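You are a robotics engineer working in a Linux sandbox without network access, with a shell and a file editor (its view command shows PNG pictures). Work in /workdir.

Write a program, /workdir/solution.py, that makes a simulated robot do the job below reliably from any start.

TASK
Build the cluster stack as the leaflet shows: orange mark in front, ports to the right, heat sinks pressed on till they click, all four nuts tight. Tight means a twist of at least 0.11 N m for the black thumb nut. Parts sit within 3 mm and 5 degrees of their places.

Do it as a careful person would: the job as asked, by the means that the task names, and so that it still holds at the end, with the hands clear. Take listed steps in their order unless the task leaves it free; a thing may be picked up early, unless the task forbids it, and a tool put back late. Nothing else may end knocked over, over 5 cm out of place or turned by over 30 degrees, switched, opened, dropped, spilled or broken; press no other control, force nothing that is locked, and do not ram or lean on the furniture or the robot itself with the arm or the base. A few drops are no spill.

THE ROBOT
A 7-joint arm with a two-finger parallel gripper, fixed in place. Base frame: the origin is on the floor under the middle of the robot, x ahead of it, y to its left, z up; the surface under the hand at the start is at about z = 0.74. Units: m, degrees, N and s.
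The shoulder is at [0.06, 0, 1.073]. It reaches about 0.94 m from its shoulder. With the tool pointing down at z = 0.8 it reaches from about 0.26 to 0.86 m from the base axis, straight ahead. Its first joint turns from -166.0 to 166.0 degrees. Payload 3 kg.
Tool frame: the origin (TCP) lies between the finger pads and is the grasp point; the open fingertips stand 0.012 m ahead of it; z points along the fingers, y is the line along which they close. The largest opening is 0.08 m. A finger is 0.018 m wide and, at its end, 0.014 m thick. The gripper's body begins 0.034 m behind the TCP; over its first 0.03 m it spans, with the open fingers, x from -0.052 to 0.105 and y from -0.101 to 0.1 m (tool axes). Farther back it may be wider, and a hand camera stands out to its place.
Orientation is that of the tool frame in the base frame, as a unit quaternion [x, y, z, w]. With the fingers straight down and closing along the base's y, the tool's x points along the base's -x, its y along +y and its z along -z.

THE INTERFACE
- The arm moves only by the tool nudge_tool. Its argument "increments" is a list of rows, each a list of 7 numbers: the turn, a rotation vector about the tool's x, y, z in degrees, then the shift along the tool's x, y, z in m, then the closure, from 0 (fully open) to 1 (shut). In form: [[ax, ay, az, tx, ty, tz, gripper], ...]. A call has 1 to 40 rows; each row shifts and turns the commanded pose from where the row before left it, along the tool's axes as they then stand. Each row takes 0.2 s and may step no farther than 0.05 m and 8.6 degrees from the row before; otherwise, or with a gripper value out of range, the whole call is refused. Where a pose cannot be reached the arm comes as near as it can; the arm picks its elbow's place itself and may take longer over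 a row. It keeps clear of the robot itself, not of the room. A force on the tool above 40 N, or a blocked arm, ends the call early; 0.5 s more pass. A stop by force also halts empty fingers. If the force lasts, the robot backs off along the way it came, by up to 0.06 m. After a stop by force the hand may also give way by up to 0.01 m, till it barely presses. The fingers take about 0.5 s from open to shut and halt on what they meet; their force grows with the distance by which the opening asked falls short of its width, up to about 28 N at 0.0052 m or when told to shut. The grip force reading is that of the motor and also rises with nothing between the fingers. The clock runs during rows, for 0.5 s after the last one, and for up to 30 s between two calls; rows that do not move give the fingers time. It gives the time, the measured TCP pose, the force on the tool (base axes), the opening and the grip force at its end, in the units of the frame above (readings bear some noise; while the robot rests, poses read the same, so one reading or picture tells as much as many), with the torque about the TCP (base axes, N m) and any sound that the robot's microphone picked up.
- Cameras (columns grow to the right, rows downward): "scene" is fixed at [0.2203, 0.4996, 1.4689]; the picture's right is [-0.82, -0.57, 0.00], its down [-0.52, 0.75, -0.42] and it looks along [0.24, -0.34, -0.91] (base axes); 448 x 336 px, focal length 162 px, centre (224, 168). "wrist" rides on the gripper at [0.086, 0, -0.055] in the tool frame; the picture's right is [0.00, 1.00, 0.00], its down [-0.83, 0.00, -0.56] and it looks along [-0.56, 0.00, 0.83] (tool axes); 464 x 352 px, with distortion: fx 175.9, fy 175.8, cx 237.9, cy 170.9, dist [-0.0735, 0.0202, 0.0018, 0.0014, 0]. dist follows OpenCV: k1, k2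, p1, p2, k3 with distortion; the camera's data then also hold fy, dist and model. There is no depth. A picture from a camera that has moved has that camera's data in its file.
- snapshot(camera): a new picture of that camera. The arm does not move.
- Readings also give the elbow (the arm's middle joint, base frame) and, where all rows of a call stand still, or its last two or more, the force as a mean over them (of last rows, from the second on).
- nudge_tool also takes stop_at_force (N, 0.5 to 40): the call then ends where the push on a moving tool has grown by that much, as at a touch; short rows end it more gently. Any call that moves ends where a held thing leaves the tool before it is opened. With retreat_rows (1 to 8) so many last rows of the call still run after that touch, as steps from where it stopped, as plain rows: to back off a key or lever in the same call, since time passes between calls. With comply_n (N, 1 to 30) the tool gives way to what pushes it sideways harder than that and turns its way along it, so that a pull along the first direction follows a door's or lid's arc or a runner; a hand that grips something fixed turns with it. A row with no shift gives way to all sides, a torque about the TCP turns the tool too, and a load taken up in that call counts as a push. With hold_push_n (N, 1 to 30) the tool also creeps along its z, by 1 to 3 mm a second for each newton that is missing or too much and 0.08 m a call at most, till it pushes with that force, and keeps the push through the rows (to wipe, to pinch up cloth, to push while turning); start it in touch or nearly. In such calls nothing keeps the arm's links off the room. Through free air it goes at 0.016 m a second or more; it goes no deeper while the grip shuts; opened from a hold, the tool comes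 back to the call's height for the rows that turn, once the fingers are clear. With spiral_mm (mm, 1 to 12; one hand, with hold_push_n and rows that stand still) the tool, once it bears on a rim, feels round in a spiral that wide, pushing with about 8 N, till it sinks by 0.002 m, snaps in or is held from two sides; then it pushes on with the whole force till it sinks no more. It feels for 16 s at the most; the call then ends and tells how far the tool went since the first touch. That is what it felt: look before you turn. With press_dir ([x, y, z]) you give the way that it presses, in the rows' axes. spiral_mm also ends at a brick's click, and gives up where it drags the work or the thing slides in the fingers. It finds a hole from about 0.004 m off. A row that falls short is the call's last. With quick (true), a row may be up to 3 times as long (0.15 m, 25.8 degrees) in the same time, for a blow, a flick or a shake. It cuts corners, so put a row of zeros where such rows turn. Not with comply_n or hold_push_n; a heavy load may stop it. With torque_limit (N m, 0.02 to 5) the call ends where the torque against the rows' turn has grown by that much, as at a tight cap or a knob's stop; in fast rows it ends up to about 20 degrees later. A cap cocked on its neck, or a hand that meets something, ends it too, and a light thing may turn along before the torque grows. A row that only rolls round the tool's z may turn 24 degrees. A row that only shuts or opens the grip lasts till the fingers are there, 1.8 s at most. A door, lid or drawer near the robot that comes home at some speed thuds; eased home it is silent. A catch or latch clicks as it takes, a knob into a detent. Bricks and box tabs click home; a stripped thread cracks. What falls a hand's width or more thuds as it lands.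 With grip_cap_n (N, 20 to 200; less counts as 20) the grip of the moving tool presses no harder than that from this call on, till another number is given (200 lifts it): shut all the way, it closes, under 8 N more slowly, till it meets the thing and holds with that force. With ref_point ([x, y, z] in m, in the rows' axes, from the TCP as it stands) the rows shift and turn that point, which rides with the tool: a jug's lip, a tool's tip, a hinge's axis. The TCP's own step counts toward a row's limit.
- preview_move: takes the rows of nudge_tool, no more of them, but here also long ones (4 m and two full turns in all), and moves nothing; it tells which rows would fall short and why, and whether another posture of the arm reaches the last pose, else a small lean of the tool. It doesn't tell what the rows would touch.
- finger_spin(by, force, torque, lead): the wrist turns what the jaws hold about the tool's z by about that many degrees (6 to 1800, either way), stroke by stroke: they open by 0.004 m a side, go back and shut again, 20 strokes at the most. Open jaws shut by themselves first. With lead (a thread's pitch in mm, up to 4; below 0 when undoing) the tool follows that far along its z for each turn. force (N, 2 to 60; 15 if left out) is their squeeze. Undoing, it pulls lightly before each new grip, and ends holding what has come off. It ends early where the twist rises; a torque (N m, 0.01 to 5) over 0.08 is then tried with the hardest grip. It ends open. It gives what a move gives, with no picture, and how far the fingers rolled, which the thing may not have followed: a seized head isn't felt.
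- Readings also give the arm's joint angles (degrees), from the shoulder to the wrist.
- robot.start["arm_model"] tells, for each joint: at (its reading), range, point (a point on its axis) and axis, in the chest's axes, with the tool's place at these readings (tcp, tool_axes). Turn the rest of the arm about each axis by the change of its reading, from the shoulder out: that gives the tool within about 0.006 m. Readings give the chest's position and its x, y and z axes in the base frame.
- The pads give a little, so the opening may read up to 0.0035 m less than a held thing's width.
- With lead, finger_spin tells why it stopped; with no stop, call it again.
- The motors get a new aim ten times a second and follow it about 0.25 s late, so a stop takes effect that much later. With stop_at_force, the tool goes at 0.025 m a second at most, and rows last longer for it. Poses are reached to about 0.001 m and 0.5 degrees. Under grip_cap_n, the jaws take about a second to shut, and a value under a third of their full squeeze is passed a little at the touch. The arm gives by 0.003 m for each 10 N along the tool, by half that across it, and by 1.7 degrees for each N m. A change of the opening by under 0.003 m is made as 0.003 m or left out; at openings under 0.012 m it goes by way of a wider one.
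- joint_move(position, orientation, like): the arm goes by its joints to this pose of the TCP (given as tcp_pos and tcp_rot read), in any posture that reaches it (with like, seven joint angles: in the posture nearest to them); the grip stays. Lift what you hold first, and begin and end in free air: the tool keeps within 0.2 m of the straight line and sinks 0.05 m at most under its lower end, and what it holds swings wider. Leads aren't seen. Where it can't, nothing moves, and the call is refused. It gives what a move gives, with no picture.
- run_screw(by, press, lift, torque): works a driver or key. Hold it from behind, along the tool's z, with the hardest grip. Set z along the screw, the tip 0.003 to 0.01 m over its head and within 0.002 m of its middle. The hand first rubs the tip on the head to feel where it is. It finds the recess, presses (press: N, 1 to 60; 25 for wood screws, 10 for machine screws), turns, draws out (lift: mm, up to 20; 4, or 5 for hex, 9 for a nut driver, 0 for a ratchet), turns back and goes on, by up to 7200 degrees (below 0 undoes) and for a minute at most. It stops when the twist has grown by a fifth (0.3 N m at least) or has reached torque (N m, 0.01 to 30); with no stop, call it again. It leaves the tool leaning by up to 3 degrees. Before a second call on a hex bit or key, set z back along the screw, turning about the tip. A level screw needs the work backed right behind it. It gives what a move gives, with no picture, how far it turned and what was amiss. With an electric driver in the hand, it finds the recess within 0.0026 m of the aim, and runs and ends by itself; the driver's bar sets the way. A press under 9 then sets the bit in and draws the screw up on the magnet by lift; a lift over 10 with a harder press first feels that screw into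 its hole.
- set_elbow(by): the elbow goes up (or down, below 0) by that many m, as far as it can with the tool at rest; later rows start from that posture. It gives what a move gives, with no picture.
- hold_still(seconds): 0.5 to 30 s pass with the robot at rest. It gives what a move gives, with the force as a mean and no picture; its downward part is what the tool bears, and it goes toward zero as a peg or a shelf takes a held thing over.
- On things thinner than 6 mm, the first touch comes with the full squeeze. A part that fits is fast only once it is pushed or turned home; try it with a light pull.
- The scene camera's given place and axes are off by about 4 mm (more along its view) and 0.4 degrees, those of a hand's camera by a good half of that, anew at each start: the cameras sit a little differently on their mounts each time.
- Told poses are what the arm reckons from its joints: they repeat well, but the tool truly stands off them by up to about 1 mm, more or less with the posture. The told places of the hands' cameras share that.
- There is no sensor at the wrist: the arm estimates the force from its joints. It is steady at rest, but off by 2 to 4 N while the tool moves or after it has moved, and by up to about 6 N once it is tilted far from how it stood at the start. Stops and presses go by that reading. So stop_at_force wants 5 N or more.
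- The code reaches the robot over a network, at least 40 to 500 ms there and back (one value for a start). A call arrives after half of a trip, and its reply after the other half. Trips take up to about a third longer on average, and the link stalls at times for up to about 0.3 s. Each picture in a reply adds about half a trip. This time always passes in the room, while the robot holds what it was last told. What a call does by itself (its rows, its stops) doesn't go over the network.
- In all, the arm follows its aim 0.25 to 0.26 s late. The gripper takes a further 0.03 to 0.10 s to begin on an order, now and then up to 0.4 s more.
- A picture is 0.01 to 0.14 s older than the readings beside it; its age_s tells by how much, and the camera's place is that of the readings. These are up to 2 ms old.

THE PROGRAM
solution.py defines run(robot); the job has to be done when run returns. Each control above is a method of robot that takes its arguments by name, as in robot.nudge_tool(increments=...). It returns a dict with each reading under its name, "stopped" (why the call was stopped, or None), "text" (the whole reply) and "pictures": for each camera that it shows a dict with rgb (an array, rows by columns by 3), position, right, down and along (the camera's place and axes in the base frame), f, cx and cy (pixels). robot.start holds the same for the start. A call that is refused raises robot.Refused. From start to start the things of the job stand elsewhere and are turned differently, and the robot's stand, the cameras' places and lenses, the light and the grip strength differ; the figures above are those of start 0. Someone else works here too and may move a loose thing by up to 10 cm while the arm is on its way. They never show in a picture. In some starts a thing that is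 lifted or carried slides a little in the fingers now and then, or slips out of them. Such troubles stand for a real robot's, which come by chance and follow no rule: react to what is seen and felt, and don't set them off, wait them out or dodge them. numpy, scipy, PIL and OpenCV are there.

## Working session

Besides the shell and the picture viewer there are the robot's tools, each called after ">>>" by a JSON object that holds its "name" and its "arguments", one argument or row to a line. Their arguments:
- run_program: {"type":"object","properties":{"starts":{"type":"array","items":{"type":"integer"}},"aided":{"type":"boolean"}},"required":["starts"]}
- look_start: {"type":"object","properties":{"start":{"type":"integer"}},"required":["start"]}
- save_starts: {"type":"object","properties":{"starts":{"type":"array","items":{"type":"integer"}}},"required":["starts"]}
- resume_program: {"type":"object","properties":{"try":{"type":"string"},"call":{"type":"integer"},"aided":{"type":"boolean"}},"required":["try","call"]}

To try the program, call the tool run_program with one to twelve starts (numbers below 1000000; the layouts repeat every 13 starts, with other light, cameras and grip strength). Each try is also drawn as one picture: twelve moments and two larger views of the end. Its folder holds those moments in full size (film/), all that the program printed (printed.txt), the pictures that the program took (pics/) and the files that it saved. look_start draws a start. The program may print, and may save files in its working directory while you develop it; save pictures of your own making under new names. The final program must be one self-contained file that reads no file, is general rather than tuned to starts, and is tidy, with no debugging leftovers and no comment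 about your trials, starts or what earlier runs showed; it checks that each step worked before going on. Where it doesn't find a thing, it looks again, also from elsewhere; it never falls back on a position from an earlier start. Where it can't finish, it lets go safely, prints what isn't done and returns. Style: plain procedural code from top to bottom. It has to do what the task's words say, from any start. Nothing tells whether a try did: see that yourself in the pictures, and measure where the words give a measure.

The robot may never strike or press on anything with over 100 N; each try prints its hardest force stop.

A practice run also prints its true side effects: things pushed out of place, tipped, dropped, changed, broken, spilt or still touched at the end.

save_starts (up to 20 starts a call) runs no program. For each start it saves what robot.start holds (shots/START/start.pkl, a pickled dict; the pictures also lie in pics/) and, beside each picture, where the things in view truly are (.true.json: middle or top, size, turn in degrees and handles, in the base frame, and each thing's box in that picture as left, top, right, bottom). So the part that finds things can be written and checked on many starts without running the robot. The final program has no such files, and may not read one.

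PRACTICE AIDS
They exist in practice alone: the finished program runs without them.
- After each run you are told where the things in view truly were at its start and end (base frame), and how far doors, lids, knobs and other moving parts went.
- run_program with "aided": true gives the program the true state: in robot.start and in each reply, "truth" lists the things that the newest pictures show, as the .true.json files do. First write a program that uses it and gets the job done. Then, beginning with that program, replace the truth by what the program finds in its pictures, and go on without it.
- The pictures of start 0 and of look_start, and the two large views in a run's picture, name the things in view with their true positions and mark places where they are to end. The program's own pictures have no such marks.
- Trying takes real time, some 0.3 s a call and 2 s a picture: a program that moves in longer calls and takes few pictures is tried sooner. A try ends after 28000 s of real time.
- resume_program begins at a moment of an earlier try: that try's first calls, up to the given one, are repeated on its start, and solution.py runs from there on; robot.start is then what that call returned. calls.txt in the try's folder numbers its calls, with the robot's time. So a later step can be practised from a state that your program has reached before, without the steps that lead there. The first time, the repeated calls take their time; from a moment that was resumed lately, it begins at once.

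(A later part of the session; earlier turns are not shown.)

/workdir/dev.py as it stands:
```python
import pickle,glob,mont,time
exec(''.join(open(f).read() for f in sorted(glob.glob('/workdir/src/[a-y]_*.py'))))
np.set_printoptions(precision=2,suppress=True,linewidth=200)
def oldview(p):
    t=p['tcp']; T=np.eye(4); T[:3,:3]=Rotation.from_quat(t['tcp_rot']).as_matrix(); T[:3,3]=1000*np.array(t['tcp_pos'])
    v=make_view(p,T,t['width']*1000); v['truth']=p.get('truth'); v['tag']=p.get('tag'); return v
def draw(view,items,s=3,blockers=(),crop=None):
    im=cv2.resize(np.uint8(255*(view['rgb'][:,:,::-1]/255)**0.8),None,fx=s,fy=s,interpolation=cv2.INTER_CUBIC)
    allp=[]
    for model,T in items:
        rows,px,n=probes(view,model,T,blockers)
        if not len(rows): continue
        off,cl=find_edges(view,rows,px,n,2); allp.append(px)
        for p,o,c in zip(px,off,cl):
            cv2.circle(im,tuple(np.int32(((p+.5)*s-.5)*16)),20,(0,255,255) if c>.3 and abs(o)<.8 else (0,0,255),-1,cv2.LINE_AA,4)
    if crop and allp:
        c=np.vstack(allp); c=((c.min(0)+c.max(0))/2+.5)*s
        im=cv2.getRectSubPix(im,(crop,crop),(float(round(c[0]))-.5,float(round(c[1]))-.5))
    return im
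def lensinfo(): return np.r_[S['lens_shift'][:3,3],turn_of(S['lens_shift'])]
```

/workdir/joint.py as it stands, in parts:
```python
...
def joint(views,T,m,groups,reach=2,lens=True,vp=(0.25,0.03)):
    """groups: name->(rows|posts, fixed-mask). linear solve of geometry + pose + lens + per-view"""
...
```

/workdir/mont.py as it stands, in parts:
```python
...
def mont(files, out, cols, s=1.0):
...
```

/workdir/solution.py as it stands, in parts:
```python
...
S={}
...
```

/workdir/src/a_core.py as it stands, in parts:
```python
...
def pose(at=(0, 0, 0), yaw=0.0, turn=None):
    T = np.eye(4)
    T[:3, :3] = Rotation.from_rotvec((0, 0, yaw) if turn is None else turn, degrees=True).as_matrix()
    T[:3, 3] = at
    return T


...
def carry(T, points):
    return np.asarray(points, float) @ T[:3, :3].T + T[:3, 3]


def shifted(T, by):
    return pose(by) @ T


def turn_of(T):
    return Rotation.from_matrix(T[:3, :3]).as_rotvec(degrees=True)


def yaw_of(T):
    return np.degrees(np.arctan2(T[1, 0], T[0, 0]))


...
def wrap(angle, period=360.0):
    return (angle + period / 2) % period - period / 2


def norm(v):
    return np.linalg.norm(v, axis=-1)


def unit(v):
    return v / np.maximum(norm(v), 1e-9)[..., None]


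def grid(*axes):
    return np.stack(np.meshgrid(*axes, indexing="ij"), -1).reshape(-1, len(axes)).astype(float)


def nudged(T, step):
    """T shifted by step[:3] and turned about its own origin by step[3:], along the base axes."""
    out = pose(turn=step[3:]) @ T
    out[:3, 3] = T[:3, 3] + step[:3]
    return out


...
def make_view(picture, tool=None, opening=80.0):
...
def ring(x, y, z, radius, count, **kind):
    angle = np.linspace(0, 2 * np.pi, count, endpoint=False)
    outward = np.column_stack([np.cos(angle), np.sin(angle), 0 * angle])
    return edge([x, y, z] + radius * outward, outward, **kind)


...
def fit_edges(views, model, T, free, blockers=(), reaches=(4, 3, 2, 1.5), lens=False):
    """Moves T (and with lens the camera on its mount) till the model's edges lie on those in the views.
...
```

View /workdir/v/a.png

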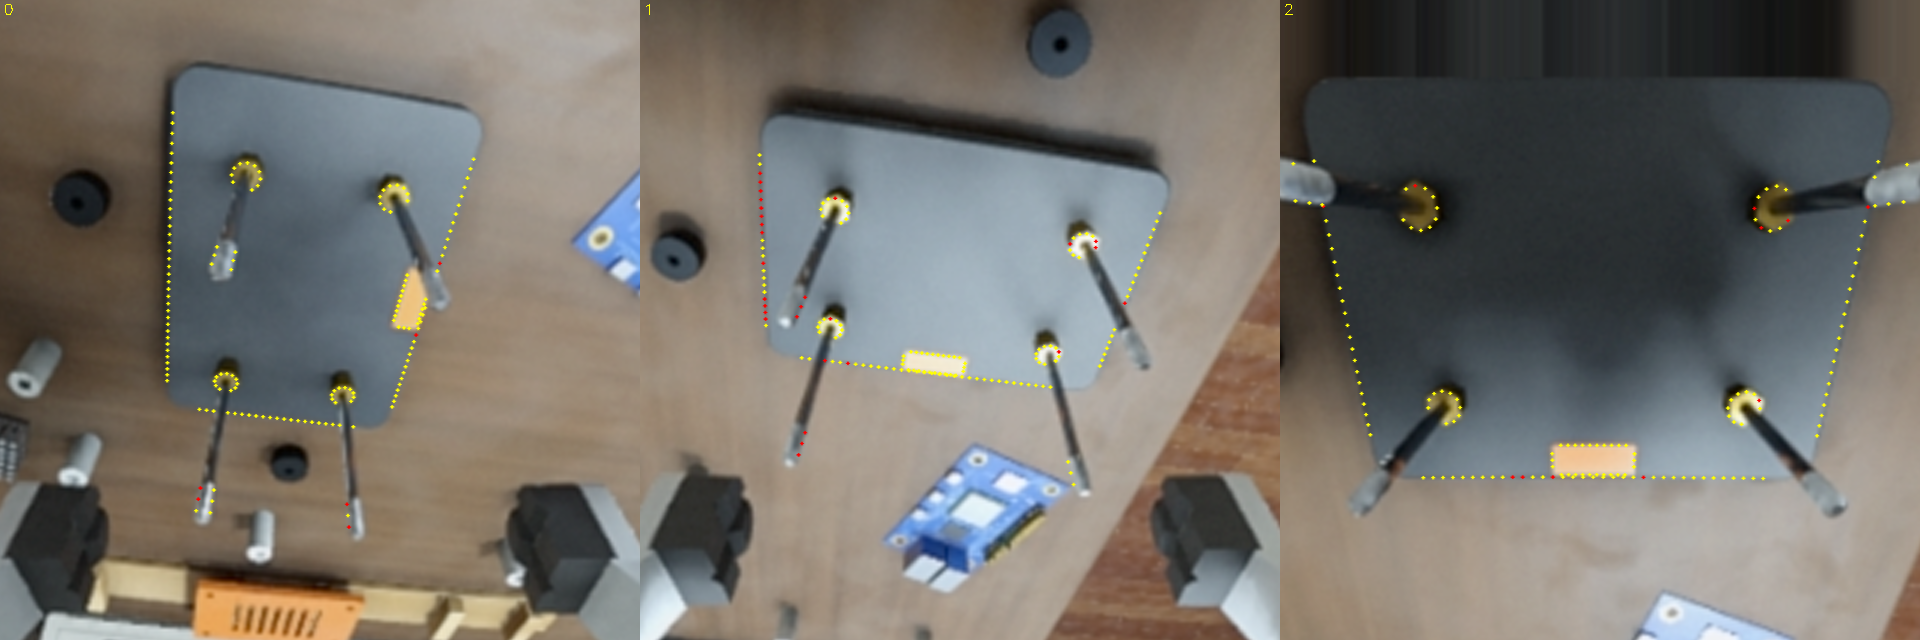

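```bash
cd /workdir; cat > src/b_models.py <<'E'


# ---------------------------------------------------------------- the parts
# Every part has its origin in the middle of its underside.

RODS = np.array([(39, 22), (-39, 22), (-39, -22), (39, -22)], float)
ROD_TIP, STANDOFF, PCB, SPACER, COVER, NUT, SINK = 82.0, 22.0, 1.6, 22.0, 4.0, 11.0, 15.0
CHIP = np.array([-8.0, -2.0, PCB + 2.2])
DARK, LIGHT = (-1, -1, -1), (1, 1, 1)


def part(edges, boxes, posts=()):
    return {"edges": np.vstack(edges), "boxes": np.array(boxes, float), "posts": list(posts)}


def column(x, y, half, low, high):
    return box(x - half, x + half, y - half, y + half, low, high)


def base_model():
    edges = [rim(0, 0, 11.4, 128.6, 90.7, corner=11, wall=11, weight=0.6),
             rim(0, -40.15, 12.15, 24.3, 9.3, pitch=2, colour=(1, 0.3, -0.6)),
             *(ring(x, y, STANDOFF, 4.25, 12, colour=(1, 1, -0.3)) for x, y in RODS)]
    boxes = [box(-64, 64, -45, 45, 0, 11), *(column(x, y, 1.2, STANDOFF, 81) for x, y in RODS),
             *(column(x, y, 2.5, 11, STANDOFF) for x, y in RODS)]
    return part(edges, boxes, [(x, y, 2.0, 72, 79, LIGHT) for x, y in RODS])


def board_model(gold):
    edges = [rim(0, 0, PCB - 0.4, 92.4, 58.4, pitch=4, wall=0.6, weight=0.4),
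             *(ring(x, y, PCB, 4.3, 14, colour=gold) for x, y in RODS),
             rim(-8, -2, CHIP[2], 20.8, 21, weight=0.5), rim(-34.1, 0, PCB + 1.5, 12, 14, weight=0.5),
             rim(37.5, 7.8, PCB + 15, 21, 14.3, colour=LIGHT, weight=0.4),
             rim(37.5, -7.7, PCB + 13.2, 21, 14.6, colour=LIGHT, weight=0.4)]
    boxes = [box(-46, 46, -29, 29, 0, PCB - 0.5), box(27, 48, 0.5, 15, 0, PCB + 15),
             box(27, 48, -15, -0.5, 0, PCB + 13.2), box(-28, 23, 21.5, 26.5, 0, PCB + 8.5),
             box(-28, 15, -29, -22.5, 0, PCB + 3)]
    return part(edges, boxes)


def cover_model():
    edges = [rim(0, 0, COVER, 92, 58, wall=COVER, weight=0.6),
             *(ring(x, y, COVER, 2.3, 12, colour=DARK) for x, y in RODS)]
    return part(edges, [box(-46, 46, -29, 29, 0, COVER)])


def sink_model():
    edges = [rim(x, y, SINK, 2.8, 2.8, corner=0, colour=LIGHT) for x, y in 4.7 * (grid(range(6), range(6)) - 2.5)]
    return part(edges, [column(0, 0, 13, 0, SINK)])


def spacer_model():
    edges = [ring(0, 0, SPACER, 6, 24, colour=LIGHT), ring(0, 0, SPACER, 2.4, 10, colour=DARK, weight=0.5)]
    return part(edges, [column(0, 0, 3.7, 0, SPACER)], [(0, 0, 6, 3, SPACER - 2, (0, 0, 0))])


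def nut_model():
    edges = [ring(0, 0, NUT, 9, 32, wall=NUT), ring(0, 0, NUT, 2, 10, colour=DARK)]
    return part(edges, [column(0, 0, 5.8, 0, NUT)], [(0, 0, 9, 2, NUT - 2, DARK)])


MODELS = {"base": base_model(), "green": board_model((1, 0, -0.4)), "blue": board_model((1, 0.5, -1)),
          "cover": cover_model(), "sink": sink_model(), "spacer": spacer_model(), "nut": nut_model()}
E
cat > src/c_motion.py <<'E'


# ---------------------------------------------------------------- moving the arm

SHOULDER = np.array([60.0, 0.0, 1073.0])
FINGERS_DOWN = pose(turn=(0, 180, 0))


def tool_pose(at, yaw, lean=(0, 0, 0)):
    """Fingers down with the camera looking toward yaw, then leant by a rotation vector."""
    return pose(at, turn=lean) @ pose(yaw=yaw) @ FINGERS_DOWN


def bearing(at):
    return np.degrees(np.arctan2(at[1] - SHOULDER[1], at[0] - SHOULDER[0]))


def tool_angles(T):
    """The yaw, counted within the turn that the wrist allows at this place, and the lean."""
    axis = np.cross(-UP, T[:3, 2])
    lean = unit(axis) * np.degrees(np.arctan2(norm(axis), -T[2, 2]))
    middle = bearing(T[:3, 3]) + 45
    return middle + wrap(yaw_of(pose(turn=-lean) @ T @ FINGERS_DOWN) - middle), lean


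def note(reply):
    S["reply"] = reply
    S["tool"] = pose(1000 * np.array(reply["tcp_pos"]),
                     turn=Rotation.from_quat(reply["tcp_rot"]).as_rotvec(degrees=True))
    S["opening"] = 1000 * reply["width"]
    return reply


def follow(path, opening=None, rest=0, **options):
    """Runs through a list of tool poses. Returns whether the arm got to the last one."""
    if opening is not None:
        S["closure"] = float(np.clip(1 - opening / 80, 0, 1))
    path = list(path) + [path[-1]] * rest
    for first in range(0, len(path), 40):
        rows = []
        for T in path[first:first + 40]:
            step = inv(S["aim"]) @ T
            rows.append([*map(float, turn_of(step)), *map(float, step[:3, 3] / 1000), S["closure"]])
            S["aim"] = T
        reply = note(S["robot"].nudge_tool(increments=rows, **options))
        if reply["stopped"] or "out of reach" in reply["text"] or "comply_n" in options or "hold_push_n" in options:
            S["aim"] = S["tool"]
            return not reply["stopped"] and "out of reach" not in reply["text"]
    return True


def line(start, goal, step=40.0):
    (yaw0, lean0), (yaw1, lean1) = tool_angles(start), tool_angles(goal)
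    way = goal[:3, 3] - start[:3, 3]
    count = int(np.ceil(max(1e-6, norm(way) / step, (abs(yaw1 - yaw0) + norm(lean1 - lean0)) / 8)))
    return [tool_pose(start[:3, 3] + t * way, yaw0 + t * (yaw1 - yaw0), lean0 + t * (lean1 - lean0))
            for t in np.arange(1, count + 1) / count]


def move(*goals, step=40.0, **options):
    path = [S["aim"]]
    for goal in goals:
        path += line(path[-1], goal, step)
    return follow(path[1:], **options)


def look():
    """A picture from the hand. Its camera's place is also the finest reading of the tool's pose."""
    view = make_view(S["robot"].snapshot(camera="wrist")["pictures"]["wrist"], S["tool"], S["opening"])
    S["mounts"].append(inv(S["tool"]) @ view["told"])
    mounts = np.array(S["mounts"])
    mount = pose(mounts[:, :3, 3].mean(0), turn=Rotation.from_matrix(mounts[:, :3, :3]).mean().as_rotvec(degrees=True))
    S["mount"], view["tool"] = mount, view["told"] @ inv(mount)
    S["tool"] = view["tool"]
    return view


def begin(robot):
    S.update(robot=robot, mounts=[], closure=0.0, lens_shift=np.eye(4))
    note(robot.start)
    S["aim"] = S["tool"]
E
cat > devrun.py <<'E'


# ---- dev helpers
import pickle,time
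np.set_printoptions(precision=2,suppress=True,linewidth=200)
LOG=[]; TRUTH={}
_look=look
def look(tag=''):
    v=_look(); v['tag']=tag; v['lens']=S['lens_shift']
    LOG.append(dict(v,rgb=np.uint8(v['rgb']))); return v
def dump(): pickle.dump(LOG,open('views.pkl','wb'))
def tr(name): return [(t['centre'],t['yaw'],t['tilt']) for t in S['reply'].get('truth',[]) if name in t['name']]
def say(*a):
    r=S['reply']; print(*a,'| tool',S['tool'][:3,3],'F',r['ft_force'],'w',r['width'],r['grip_force'],r['stopped'],{k:v for k,v in r.items() if k not in KNOWN})
KNOWN={'stopped','text','t','tcp_pos','tcp_rot','ft_force','ft_torque','width','grip_force','joint angles','elbow','chest position','chest axes','truth','pictures','mean force',"joints allow a turn about the tool's z of",'arm_model'}
def facing(target,yaw,tilt,dist):
    T=tool_pose((0,0,0),yaw,-tilt*np.array([-np.sin(np.radians(yaw)),np.cos(np.radians(yaw)),0]))
    return shifted(T,np.array(target)-carry(T@S['mount'],[0,0,dist]))
def calib(B):
    c=B[:3,3]+[0,0,30]; a=bearing(c); V=[]
    for y,t,d in((0,0,170),(0,-28,170),(-80,0,160),(0,0,140),(80,0,160),(160,0,170),(80,-25,170),(0,15,160)):
        move(facing(c,a+y,t,d)); V.append(look('cal'))
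    B,s=fit_edges(V,MODELS['base'],B,[5,5,5,0,0,5],lens=True,reaches=(10,8,6,4,3,2,2,1.5,1.5))
    print('base',B[:3,3],yaw_of(B),s,'lens',S['lens_shift'][:3,3],turn_of(S['lens_shift']))
    return B
E
cat > body.py <<'E'
def run(robot):
    begin(robot); look()
    move(tool_pose([344,400,950],55))
    B=calib(pose([344,427,740],120))
    rng=np.random.default_rng(0)
    T0=tool_pose([344,427,870],30); move(T0); look(); S['aim']=S['tool']
    for k in range(10):
        T=shifted(T0,np.r_[rng.uniform(-.7,.7,2),0]); move(shifted(T,[0,0,2.5]),T); look(); D=S['tool']@inv(T)
        print('fine',S['tool'][:3,3]-T[:3,3],turn_of(D))
    for k in range(8):
        T=shifted(T,[0,0,-1.2]); move(T); look(); print('down',S['tool'][:3,3]-T[:3,3],turn_of(S['tool']@inv(T)))
    G=pose([473,310,740],-74)
    # green board
    yaw=106
    move(tool_pose([473,310,900],yaw),tool_pose([473,310,800],yaw)); v1=look('green')
    move(tool_pose([473,310,780],yaw)); v2=look('green')
    G,s=fit_edges([v1,v2],MODELS['green'],G,[5,5,5,5,5,5]); print('green',G[:3,3],turn_of(G),s)
    yaw=yaw_of(G)+180; c=carry(G,[-4,0,0])
    move(tool_pose(c+[0,0,30],yaw),opening=68); look('pre'); S['aim']=S['tool']
    move(tool_pose(c+[0,0,16],yaw)); say('pre')
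    move(tool_pose(c+[0,0,5],yaw),step=1.0,stop_at_force=6); look('touch'); say('touch')
    move(S['aim'],opening=0,rest=3); look('grip'); say('grip')
    H=inv(S['tool'])@G
    move(shifted(S['aim'],[0,0,15]),step=5); say('lift'); v=look('lift')
    G2,s=fit_edges([v],MODELS['green'],S['tool']@H,[5,5,5,5,5,5]); print('inhand',(inv(S['tool'])@G2)[:3,3],H[:3,3],turn_of(inv(S['tool']@H)@G2),s,tr('green'))
    move(shifted(S['aim'],[0,0,90])); say('lift'); v=look('lift')
    G2,s=fit_edges([v],MODELS['green'],S['tool']@H,[5,5,5,5,5,5]); print('inhand',(inv(S['tool'])@G2)[:3,3],H[:3,3],turn_of(inv(S['tool']@H)@G2),s,tr('green'))
    dump()
E
cat > build.sh <<'E'
cd /workdir; cat src/*.py devrun.py body.py > solution.py; python3 -m py_compile solution.py
E
sh build.sh
```

```text
(no output)
```

>>> {"name": "run_program", "arguments": {
  "starts": [0],
  "aided": true
}}

```text
start 0: the program ran to its end; ended at 56 s after 71 calls; force stops 0; side effects: stack green is still touched; picture: runs/006_start0/film.png
truly, at the start (base frame, m): cluster base middle [0.344, 0.427, 0.781], turned 120.0 degrees; green node board middle [0.473, 0.31, 0.749], turned -74.0 degrees; white spacer middle [0.391, 0.565, 0.751], turned 43.0 degrees; blue node board middle [0.481, 0.644, 0.765], turned 133.0 degrees; white spacer middle [0.22, 0.511, 0.751], turned -76.0 degrees; white spacer middle [0.469, 0.522, 0.751], turned -88.0 degrees; vented cover middle [0.572, 0.569, 0.758], turned -45.0 degrees; clip-on heat sink middle [0.526, 0.398, 0.747], turned -125.0 degrees; clip-on heat sink middle [0.627, 0.423, 0.747], turned 119.0 degrees; black thumb nut middle [0.516, 0.475, 0.745], turned 66.0 degrees; black thumb nut middle [0.569, 0.371, 0.745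], turned -71.0 degrees; black thumb nut middle [0.515, 0.309, 0.745], turned -71.0 degrees; black thumb nut middle [0.505, 0.208, 0.745], turned -29.0 degrees
truly, at the end (base frame, m): cluster base middle [0.345, 0.427, 0.781], turned 121.0 degrees; green node board middle [0.473, 0.31, 0.854], turned -74.0 degrees; white spacer middle [0.293, 0.634, 0.751], turned 78.0 degrees; white spacer middle [0.391, 0.565, 0.751], turned 43.0 degrees; white spacer middle [0.262, 0.742, 0.751], turned -74.0 degrees; blue node board middle [0.481, 0.644, 0.765], turned 133.0 degrees; white spacer middle [0.186, 0.586, 0.751], turned 39.0 degrees; white spacer middle [0.245, 0.665, 0.751], turned -21.0 degrees; vented cover middle [0.572, 0.569, 0.758], turned -45.0 degrees; clip-on heat sink middle [0.526, 0.398, 0.747], turned -125.0 degrees; clip-on heat sink middle [0.627, 0.423, 0.747], turned 119.0 degrees; black thumb nut middle [0.569, 0.371, 0.745], turned -71.0 degrees; black thumb nut middle [0.516, 0.312, 0.749], turned 15.0 degrees; black thumb nut middle [0.505, 0.208, 0.745], turned -29.0 degrees; board rest middle [0.572, 0.569, 0.748], turned -45.0 degrees
base [344.93 425.91 740.4 ] 120.1694452896564 0.8688677485543742 lens [-1.31  1.77  0.57] [-0.25 -0.28  0.17]
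fine [-0.32  0.29  0.04] [0.04 0.17 0.11]
fine [ 0.13  0.02 -0.68] [0.04 0.16 0.06]
fine [ 0.64  0.05 -0.18] [0.05 0.15 0.1 ]
fine [ 0.52  0.15 -0.07] [0.08 0.16 0.1 ]
fine [ 0.4  -0.13 -0.4 ] [0.07 0.16 0.1 ]
fine [ 0.5   0.28 -0.59] [0.06 0.15 0.1 ]
fine [ 0.31  0.26 -0.19] [0.06 0.16 0.1 ]
fine [0.2  0.05 0.3 ] [0.06 0.16 0.09]
fine [ 0.01 -0.36 -0.21] [0.07 0.16 0.09]
fine [ 0.6  -0.08  0.09] [0.07 0.15 0.1 ]
down [ 0.5   0.11 -0.01] [0.06 0.15 0.1 ]
down [ 0.58 -0.06 -0.01] [0.06 0.15 0.12]
down [ 0.57 -0.14  0.28] [0.06 0.15 0.13]
down [ 0.77 -0.15 -0.31] [0.06 0.15 0.12]
down [ 0.59 -0.06 -0.19] [0.06 0.14 0.11]
down [ 0.67 -0.14  0.29] [0.06 0.15 0.13]
down [-0.03  0.76 -0.11] [0.05 0.14 0.13]
down [0.15 0.67 0.08] [0.07 0.16 0.13]
green [472.72 310.59 740.08] [  0.1    0.21 -74.14] 0.9363636363636363
pre | tool [472.  317.2 759.8] F [-2.1, 2.8, 8.1] w 0.0678 0.1 None {}
touch | tool [472.21 314.57 752.18] F [-0.7, 1.1, 0.1] w 0.068 0.1 stopped in row 7: the force on the tool changed by as much as was asked; the commanded pose now lies on the row's line, as far along as the tool got {'stopped in row 7': "the force on the tool changed by as much as was asked; the commanded pose now lies on the row's line, as far along as the tool got"}
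grip | tool [471.8  315.26 752.2 ] F [-0.8, 0.8, -0.1] w 0.057 28.0 None {}
lift | tool [471.9 315.5 767. ] F [-0.5, -0.1, -1.4] w 0.057 27.3 None {}
inhand [ 4.33 -0.21 11.99] [ 4.73  0.39 12.12] [ 0.05 -0.12 -0.47] 0.9350649350649349 [([0.473, 0.31, 0.763], -74.0, 0)]
lift | tool [471.4 315.2 857.6] F [-0.1, 0.6, -0.1] w 0.057 27.9 None {}
inhand [ 4.29 -0.2  12.05] [ 4.73  0.39 12.12] [ 0.04 -0.09 -0.46] 0.9134199134199132 [([0.473, 0.31, 0.854], -74.0, 0)]
```

```bash
cd /workdir; cat $(ls -d runs/* | tail -1)/printed.txt | head -24
```

```text
base [344.93 425.91 740.4 ] 120.1694452896564 0.8688677485543742 lens [-1.31  1.77  0.57] [-0.25 -0.28  0.17]
fine [-0.32  0.29  0.04] [0.04 0.17 0.11]
fine [ 0.13  0.02 -0.68] [0.04 0.16 0.06]
fine [ 0.64  0.05 -0.18] [0.05 0.15 0.1 ]
fine [ 0.52  0.15 -0.07] [0.08 0.16 0.1 ]
fine [ 0.4  -0.13 -0.4 ] [0.07 0.16 0.1 ]
fine [ 0.5   0.28 -0.59] [0.06 0.15 0.1 ]
fine [ 0.31  0.26 -0.19] [0.06 0.16 0.1 ]
fine [0.2  0.05 0.3 ] [0.06 0.16 0.09]
fine [ 0.01 -0.36 -0.21] [0.07 0.16 0.09]
fine [ 0.6  -0.08  0.09] [0.07 0.15 0.1 ]
down [ 0.5   0.11 -0.01] [0.06 0.15 0.1 ]
down [ 0.58 -0.06 -0.01] [0.06 0.15 0.12]
down [ 0.57 -0.14  0.28] [0.06 0.15 0.13]
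down [ 0.77 -0.15 -0.31] [0.06 0.15 0.12]
down [ 0.59 -0.06 -0.19] [0.06 0.14 0.11]
down [ 0.67 -0.14  0.29] [0.06 0.15 0.13]
down [-0.03  0.76 -0.11] [0.05 0.14 0.13]
down [0.15 0.67 0.08] [0.07 0.16 0.13]
green [472.72 310.59 740.08] [  0.1    0.21 -74.14] 0.9363636363636363
pre | tool [472.  317.2 759.8] F [-2.1, 2.8, 8.1] w 0.0678 0.1 None {}
touch | tool [472.21 314.57 752.18] F [-0.7, 1.1, 0.1] w 0.068 0.1 stopped in row 7: the force on the tool changed by as much as was asked; the commanded pose now lies on the row's line, as far along as the tool got {'stopped in row 7': "the force on the tool changed by as much as was asked; the commanded pose now lies on the row's line, as far along as the tool got"}
grip | tool [471.8  315.26 752.2 ] F [-0.8, 0.8, -0.1] w 0.057 28.0 None {}
lift | tool [471.9 315.5 767. ] F [-0.5, -0.1, -1.4] w 0.057 27.3 None {}
```

```bash
cd /workdir; cat >> dev.py <<'E'
def load(run):
    d=glob.glob('/workdir/runs/%03d_*'%run)[0] if isinstance(run,int) else run
    V=pickle.load(open(d+'/views.pkl','rb'))
    for v in V: v['rgb']=np.float32(v['rgb'])
    S['lens_shift']=V[-1]['lens']; return V
E
cat > t2.py <<'E'
from dev import *
V=load(6); B=pose([344.93,425.91,740.4],120.17)
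for v in V[9:28]:
    T,s=fit_edges([v],MODELS['base'],B,[3,3,3,0,0,3]); p=v['told'][:3,3]; print(p,carry(pose(yaw=45),p),T[:3,3]-B[:3,3],round(s,2))
mont.mont([draw(V[-1],[(MODELS['green'],V[-1]['tool']@pose([4.29,-.2,12.05],turn=[180,0,0]))],s=2),draw(V[-3],[],s=2)],'v/a.png',2)
E
python3 t2.py
```

```text
[270.1 384.  924.4] [-80.54 462.52 924.4 ] [ 0.4  -0.18 -0.01] 0.95
[269.9 383.9 924.5] [-80.61 462.31 924.5 ] [ 0.33 -0.12  0.09] 0.95
[269.5 383.3 923.8] [-80.47 461.6  923.8 ] [ 0.66 -0.31 -0.02] 0.94
[271.1 384.5 924.3] [-80.19 463.58 924.3 ] [ 0.53 -0.3   0.12] 0.93
[270.7 384.3 924.4] [-80.33 463.15 924.4 ] [ 0.6 -0.2  0.1] 0.96
[270.5 384.3 924.1] [-80.47 463.01 924.1 ] [ 0.55 -0.27  0.07] 0.96
[271.  383.4 923.9] [-79.48 462.73 923.9 ] [ 0.51 -0.27 -0.1 ] 0.95
[270.9 383.4 924.3] [-79.55 462.66 924.3 ] [ 0.48 -0.28 -0.11] 0.96
[270.6 383.4 924.8] [-79.76 462.45 924.8 ] [ 0.33 -0.25  0.1 ] 0.94
[270.6 383.5 924.3] [-79.83 462.52 924.3 ] [ 0.3  -0.25  0.05] 0.95
[270.4 383.6 924.6] [-80.04 462.45 924.6 ] [ 0.35 -0.24  0.1 ] 0.94
[270.3 383.8 923.3] [-80.26 462.52 923.3 ] [0.36 0.   0.07] 0.95
[270.4 383.6 922.1] [-80.04 462.45 922.1 ] [ 0.51 -0.11  0.12] 0.95
[270.4 383.5 921.2] [-79.97 462.38 921.2 ] [ 0.56 -0.23  0.17] 0.95
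[270.6 383.5 919.4] [-79.83 462.52 919.4 ] [ 0.57 -0.25  0.01] 0.93
[270.4 383.6 918.3] [-80.04 462.45 918.3 ] [ 0.58 -0.15  0.01] 0.95
[270.5 383.5 917.6] [-79.9  462.45 917.6 ] [ 0.61 -0.24  0.23] 0.94
[269.8 384.4 916. ] [-81.03 462.59 916.  ] [ 0.37 -0.1   0.13] 0.97
[270.  384.3 915. ] [-80.82 462.66 915.  ] [ 0.62 -0.19  0.11] 0.97
```

View /workdir/v/a.png

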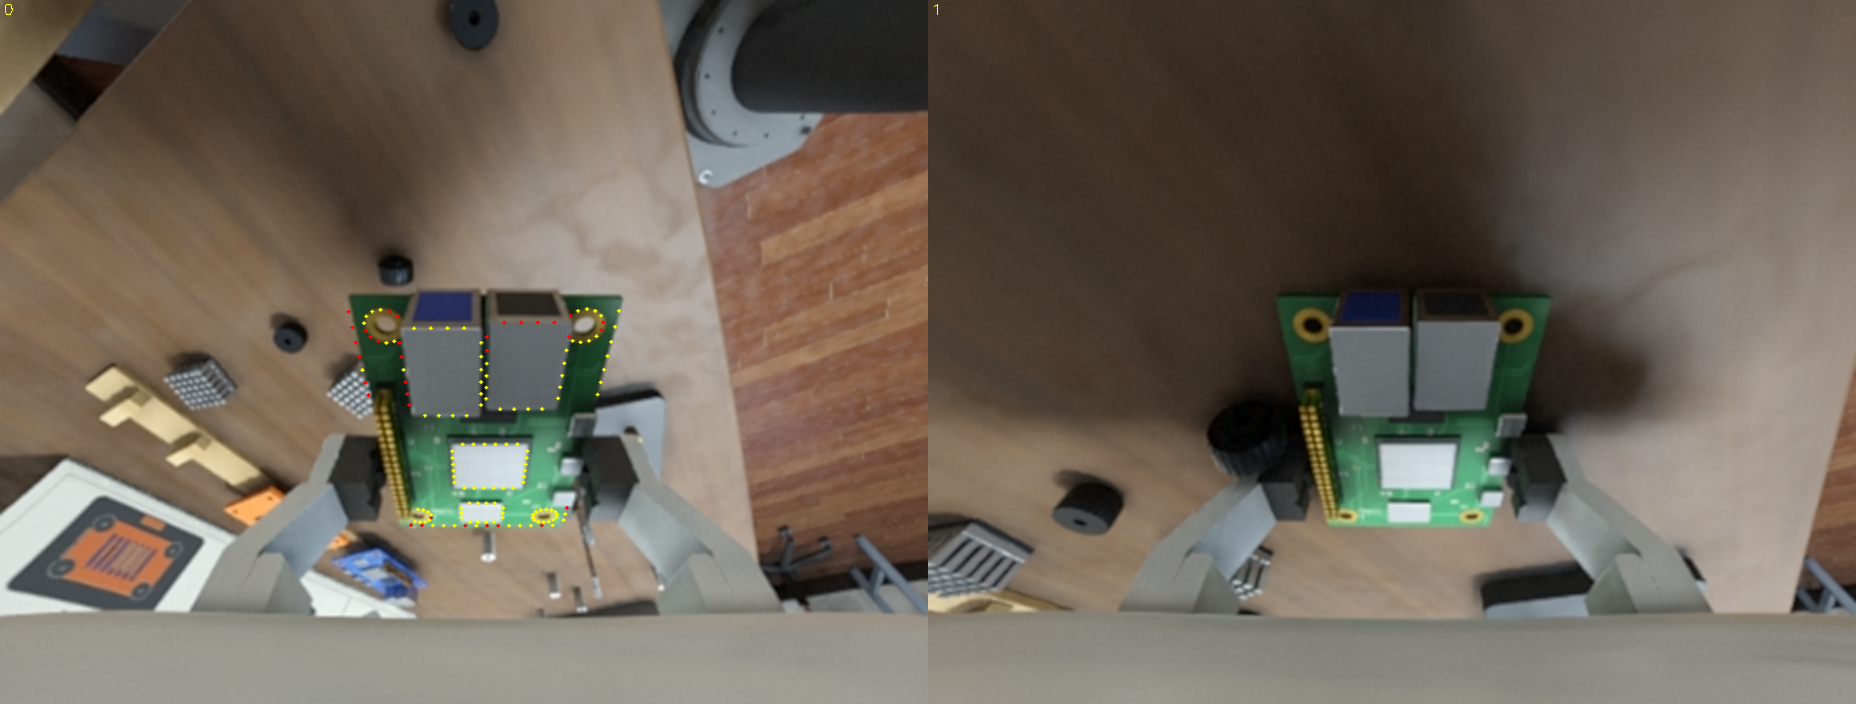

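```bash
cd /workdir; cat > body.py <<'E'
def run(robot):
    begin(robot)
    for k in range(12): move(tool_pose([344,400+3*k,950],55)); look()
    T0=tool_pose([344,427,870],56); move(T0); look(); S['aim']=T0=S['tool']
    Rr=pose(yaw=56)[:3,:3]; out=[]
    def rec(T,tag,**k):
        follow(T if isinstance(T,list) else [T],**k); tcp=S['tool'][:3,3]; look(); T=S['aim']
        out.append((tag,(T[:3,3]-T0[:3,3])@Rr,(S['tool'][:3,3]-T0[:3,3])@Rr,(tcp-T0[:3,3])@Rr,turn_of(S['tool']@inv(T))@Rr,S['reply']['joint angles']))
    for ax in range(3):
        for d in list(np.arange(0.25,3.1,.25))+list(np.arange(2.75,-.1,-.25)):
            rec(shifted(T0,Rr[:,ax]*d),'s%d'%ax)
    for k in range(10): rec([shifted(T0,[0,0,3]),T0],'updown')
    for k in range(10): rec([shifted(T0,Rr@[3,3,3]),T0],'diag')
    for k in range(10): rec([shifted(T0,Rr@[3,3,3]),T0],'diagrest',rest=4)
    for k in range(10): rec([shifted(T0,Rr@[3,3,3]*t) for t in(1,.8,.6,.4,.2,0)],'slow')
    for k in range(10): rec([shifted(T0,Rr@[0,0,-.5*k])],'down')
    pickle.dump(out,open('out.pkl','wb'))
E
sh build.sh
```

```text
(no output)
```

>>> {"name": "run_program", "arguments": {
  "starts": [0]
}}

```text
start 0: the program ran to its end; ended at 140 s after 270 calls; force stops 0; side effects: none; picture: runs/007_start0/film.png
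truly, at the start (base frame, m): cluster base middle [0.344, 0.427, 0.781], turned 120.0 degrees; green node board middle [0.473, 0.31, 0.749], turned -74.0 degrees; white spacer middle [0.391, 0.565, 0.751], turned 43.0 degrees; blue node board middle [0.481, 0.644, 0.765], turned 133.0 degrees; white spacer middle [0.22, 0.511, 0.751], turned -76.0 degrees; white spacer middle [0.469, 0.522, 0.751], turned -88.0 degrees; vented cover middle [0.572, 0.569, 0.758], turned -45.0 degrees; clip-on heat sink middle [0.526, 0.398, 0.747], turned -125.0 degrees; clip-on heat sink middle [0.627, 0.423, 0.747], turned 119.0 degrees; black thumb nut middle [0.516, 0.475, 0.745], turned 66.0 degrees; black thumb nut middle [0.569, 0.371, 0.745], turned -71.0 degrees; black thumb nut middle [0.515, 0.309, 0.745], turned -71.0 degrees; black thumb nut middle [0.505, 0.208, 0.745], turned -29.0 degrees
truly, at the end (base frame, m): cluster base middle [0.344, 0.427, 0.781], turned 120.0 degrees; green node board middle [0.473, 0.31, 0.749], turned -74.0 degrees; white spacer middle [0.168, 0.523, 0.751], turned 51.0 degrees; white spacer middle [0.391, 0.565, 0.751], turned 43.0 degrees; white spacer middle [0.262, 0.742, 0.751], turned -74.0 degrees; blue node board middle [0.481, 0.644, 0.765], turned 133.0 degrees; white spacer middle [0.22, 0.511, 0.751], turned -76.0 degrees; white spacer middle [0.186, 0.586, 0.751], turned 39.0 degrees; white spacer middle [0.245, 0.665, 0.751], turned -21.0 degrees; white spacer middle [0.469, 0.522, 0.751], turned -88.0 degrees; vented cover middle [0.572, 0.569, 0.758], turned -45.0 degrees; clip-on heat sink middle [0.526, 0.398, 0.747], turned -125.0 degrees; clip-on heat sink middle [0.627, 0.423, 0.747], turned 119.0 degrees; black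 thumb nut middle [0.569, 0.371, 0.745], turned -71.0 degrees; black thumb nut middle [0.515, 0.309, 0.745], turned -71.0 degrees; board rest middle [0.572, 0.569, 0.748], turned -45.0 degrees
```

```bash
cd /workdir; python3 - <<'E'
import pickle,glob,numpy as np
np.set_printoptions(precision=2,suppress=True,linewidth=250)
O=pickle.load(open(glob.glob('runs/007*/out.pkl')[0],'rb'))
for tag in dict.fromkeys(o[0] for o in O):
    L=[o for o in O if o[0]==tag]; print(tag)
    A=np.array([o[2] for o in L]); print(A.T); print(' rotstd',np.array([o[4] for o in L]).std(0),'tcp-cam',np.array([o[3]-o[2] for o in L]).std(0))
E
```

```text
s0
[[ 0.03  0.02  0.    0.35  0.39  0.38  0.38  1.49  1.5   1.49  1.49  1.48  1.48  1.48  1.48  1.47  1.47  1.47  0.37  0.37  0.37  0.38  0.39 -0.33]
 [-0.41 -0.42 -0.43 -0.8  -0.64 -0.64 -0.63 -0.85 -0.84 -0.84 -0.84 -0.83 -0.83 -0.82 -0.82 -0.82 -0.82 -0.81 -0.6  -0.61 -0.61 -0.61 -0.61 -0.03]
 [ 0.38  0.39  0.4   0.48  0.61  0.6   0.61  0.22  0.35  0.35  0.35  0.35  0.35  0.36  0.36  0.36  0.36  0.37  0.76  0.74  0.73  0.72  0.72  0.66]]
 rotstd [0.02 0.02 0.01] tcp-cam [0.15 0.09 0.14]
s1
[[-0.43 -0.42 -0.41 -0.41 -0.41 -0.22 -0.16 -0.16 -0.15 -0.15  0.06  0.12  0.13  0.13 -0.26 -0.23 -0.23 -0.23 -0.22 -0.6  -0.58 -0.58 -0.57 -0.57]
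 [-0.08 -0.08 -0.08 -0.07 -0.07  0.88  0.79  0.8   0.8   0.8   2.16  2.07  2.06  2.06  0.81  0.95  0.95  0.95  0.95 -0.27 -0.13 -0.13 -0.12 -0.13]
 [ 0.52  0.52  0.52  0.52  0.51  0.4   0.51  0.52  0.53  0.53  0.47  0.48  0.59  0.58  0.76  0.74  0.64  0.73  0.74  0.43  0.43  0.33  0.34  0.34]]
 rotstd [0.01 0.01 0.  ] tcp-cam [0.05 0.17 0.18]
s2
[[-0.57 -0.56 -0.34 -0.36 -0.36 -0.36 -0.36 -0.38 -0.4  -0.39 -0.39 -0.39 -0.39 -0.39 -0.39 -0.39 -0.39 -0.39  0.04  0.05  0.04  0.03  0.03 -0.28]
 [-0.12 -0.11 -0.1  -0.1  -0.1  -0.1  -0.1  -0.01 -0.    0.    0.    0.01  0.    0.01  0.01  0.01  0.01  0.01  0.08  0.07  0.08  0.07  0.07  0.12]
 [ 0.34  0.35  1.65  1.42  1.43  1.43  1.43  2.6   2.37  2.38  2.48  2.38  2.39  2.39  2.39  2.4   2.4   2.4   1.69  1.81  1.71  1.7   1.7   0.65]]
 rotstd [0.01 0.01 0.  ] tcp-cam [0.2  0.09 0.19]
updown
[[-0.12 -0.04 -0.05 -0.03  0.05  0.22  0.21 -0.01 -0.3  -0.17]
 [-0.14 -0.08 -0.95 -0.78 -0.72 -0.6  -0.6  -1.35 -0.56 -0.73]
 [ 1.03  0.94  0.55  0.85  0.33  0.55  0.83  0.53  0.41  0.85]]
 rotstd [0.01 0.01 0.01] tcp-cam [0.08 0.15 0.16]
diag
[[-0.13 -0.71 -0.38 -0.25 -0.4  -0.66 -0.29 -0.42 -0.66 -0.63]
 [-0.59 -0.65 -0.06 -0.61 -0.57 -0.89 -0.54 -0.73 -0.89 -0.76]
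 [ 1.06  0.57  0.56  0.59  0.68  0.8   0.71  0.68  0.8   0.79]]
 rotstd [0.01 0.01 0.01] tcp-cam [0.06 0.09 0.15]
diagrest
[[ 0.19 -0.35 -0.01  0.35 -0.49 -0.32 -0.01 -0.17  0.3   0.31]
 [-0.52 -0.64 -0.42 -0.06 -0.96 -0.49 -0.42 -0.52 -0.33 -0.35]
 [ 1.07  0.75  0.86  0.98  0.54  1.06  1.15  0.37  0.77  0.99]]
 rotstd [0.   0.01 0.  ] tcp-cam [0.14 0.09 0.14]
slow
[[ 0.08 -0.34 -0.06 -0.23 -0.02  0.15 -0.05 -0.2   0.05 -0.04]
 [-0.39 -0.66 -0.57 -0.82 -0.43 -0.68 -0.94 -0.33 -0.17 -0.22]
 [ 0.77  0.76  0.43  1.26  0.44  1.04  0.64  0.96  1.26  1.35]]
 rotstd [0.   0.01 0.  ] tcp-cam [0.04 0.07 0.12]
down
[[ 0.04 -0.22 -0.07 -0.01 -0.   -0.01 -0.    0.03  0.03 -0.02]
 [-0.16 -0.31 -0.34 -0.44 -0.45 -0.42 -0.43 -0.51 -0.51 -0.43]
 [ 1.35  0.32  0.44 -0.66 -0.54 -1.65 -1.54 -2.67 -2.57 -3.87]]
 rotstd [0.01 0.01 0.  ] tcp-cam [0.12 0.11 0.09]
```

```bash
cd /workdir
cat >> devrun.py <<'E'
def settle(T,tol=0.35,tries=7):
    for k in range(tries):
        v=look('settle'); e=T[:3,3]-S['tool'][:3,3]; r=turn_of(T@inv(S['tool']))
        if norm(e[:2])<tol and abs(e[2])<0.8 and norm(r)<0.25: break
        g=1 if k==0 else 0.7
        A=nudged(S['aim'],g*np.r_[e,r]); follow([shifted(A,[0,0,2.5]),A])
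    print('  settle',k,e,r); return v
def rise(z): move(shifted(S['aim'],[0,0,z-S['aim'][2,3]]))
def travel(T,z=880):
    if S['aim'][2,3]<z-1: rise(z)
    move(shifted(T,[0,0,max(0,z-T[2,3])]),T)
def tpose(name,near,z0=740):
    L=[t for t in ALL if name in t['name']]; t=min(L,key=lambda t:norm(np.array(t['centre'][:2])*1000-near))
    return pose([t['centre'][0]*1000,t['centre'][1]*1000,t['foot_top_z'][0]*1000],t['yaw'])
def down_to(z,step=1.2,f=6):
    ok=move(shifted(S['aim'],[0,0,z-S['tool'][2,3]]),step=step,stop_at_force=f); return ok
E
cat > body.py <<'E'
def run(robot):
    begin(robot); look()
    move(tool_pose([344,400,950],55))
    B=calib(pose([344,427,740],120))
    for yaw,dx,op in((120,0,60),(120,-8,30),(-60,-8,30),(30,0,30),(120,8,60),(120,14,60)):
        c=carry(B,[dx,0,100]); travel(tool_pose(c,yaw)); move(tool_pose(carry(B,[dx,0,56]),yaw),opening=op); look()
        down_to(B[2,3]+27,1.5,5); say('probe',yaw,dx,S['tool'][2,3]-B[2,3],tr('base')); look('probe')
    rise(900)
    dump()
E
sh build.sh
```

```text
(no output)
```

>>> {"name": "run_program", "arguments": {
  "starts": [0],
  "aided": true
}}

```text
start 0: the program ran to its end; ended at 83 s after 55 calls; force stops 0; side effects: none; picture: runs/008_start0/film.png
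truly, at the start (base frame, m): cluster base middle [0.344, 0.427, 0.781], turned 120.0 degrees; green node board middle [0.473, 0.31, 0.749], turned -74.0 degrees; white spacer middle [0.391, 0.565, 0.751], turned 43.0 degrees; blue node board middle [0.481, 0.644, 0.765], turned 133.0 degrees; white spacer middle [0.22, 0.511, 0.751], turned -76.0 degrees; white spacer middle [0.469, 0.522, 0.751], turned -88.0 degrees; vented cover middle [0.572, 0.569, 0.758], turned -45.0 degrees; clip-on heat sink middle [0.526, 0.398, 0.747], turned -125.0 degrees; clip-on heat sink middle [0.627, 0.423, 0.747], turned 119.0 degrees; black thumb nut middle [0.516, 0.475, 0.745], turned 66.0 degrees; black thumb nut middle [0.569, 0.371, 0.745], turned -71.0 degrees; black thumb nut middle [0.515, 0.309, 0.745], turned -71.0 degrees; black thumb nut middle [0.505, 0.208, 0.745], turned -29.0 degrees
truly, at the end (base frame, m): cluster base middle [0.344, 0.427, 0.781], turned 120.0 degrees; green node board middle [0.473, 0.31, 0.749], turned -74.0 degrees; white spacer middle [0.293, 0.634, 0.751], turned 78.0 degrees; white spacer middle [0.168, 0.523, 0.751], turned 51.0 degrees; white spacer middle [0.391, 0.565, 0.751], turned 43.0 degrees; white spacer middle [0.262, 0.742, 0.751], turned -74.0 degrees; blue node board middle [0.481, 0.644, 0.765], turned 133.0 degrees; white spacer middle [0.22, 0.511, 0.751], turned -76.0 degrees; white spacer middle [0.186, 0.586, 0.751], turned 39.0 degrees; white spacer middle [0.245, 0.665, 0.751], turned -21.0 degrees; white spacer middle [0.469, 0.522, 0.751], turned -88.0 degrees; vented cover middle [0.572, 0.569, 0.758], turned -45.0 degrees; clip-on heat sink middle [0.526, 0.398, 0.747], turned -125.0 degrees; clip-on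 heat sink middle [0.627, 0.423, 0.747], turned 119.0 degrees; black thumb nut middle [0.516, 0.475, 0.745], turned 66.0 degrees; board rest middle [0.572, 0.569, 0.748], turned -45.0 degrees
base [344.48 425.98 740.13] 119.99823022329315 0.9083969465648856 lens [-1.57  1.69  0.75] [-0.18 -0.16  0.04]
probe 120 0 25.86803987040821 [([0.344, 0.427, 0.781], 120.0, 0)] | tool [344.3 425.7 766. ] F [0.1, 0.4, -0.3] w 0.0599 0.2 None {}
probe 120 -8 26.568039870408256 [([0.344, 0.427, 0.781], 120.0, 0)] | tool [348.4 419.3 766.7] F [-1.1, 1.6, -0.7] w 0.03 0.1 None {}
probe -60 -8 27.168039870408165 [([0.344, 0.427, 0.781], 120.0, 0)] | tool [348.9 418.7 767.3] F [-0.6, 1.9, -0.6] w 0.03 0.0 None {}
probe 30 0 27.36803987040821 [([0.344, 0.427, 0.781], 120.0, 0)] | tool [344.1 425.7 767.5] F [-0.1, 0.4, 0.2] w 0.03 0.0 None {}
probe 120 8 28.168039870408165 [([0.344, 0.427, 0.781], 120.0, 0)] | tool [340.6 432.7 768.3] F [-1.5, 1.5, -0.6] w 0.0599 0.1 None {}
probe 120 14 28.168039870408165 [([0.344, 0.427, 0.781], 120.0, 0)] | tool [337.7 438.7 768.3] F [0.3, 1.2, -1.2] w 0.0599 0.0 None {}
```

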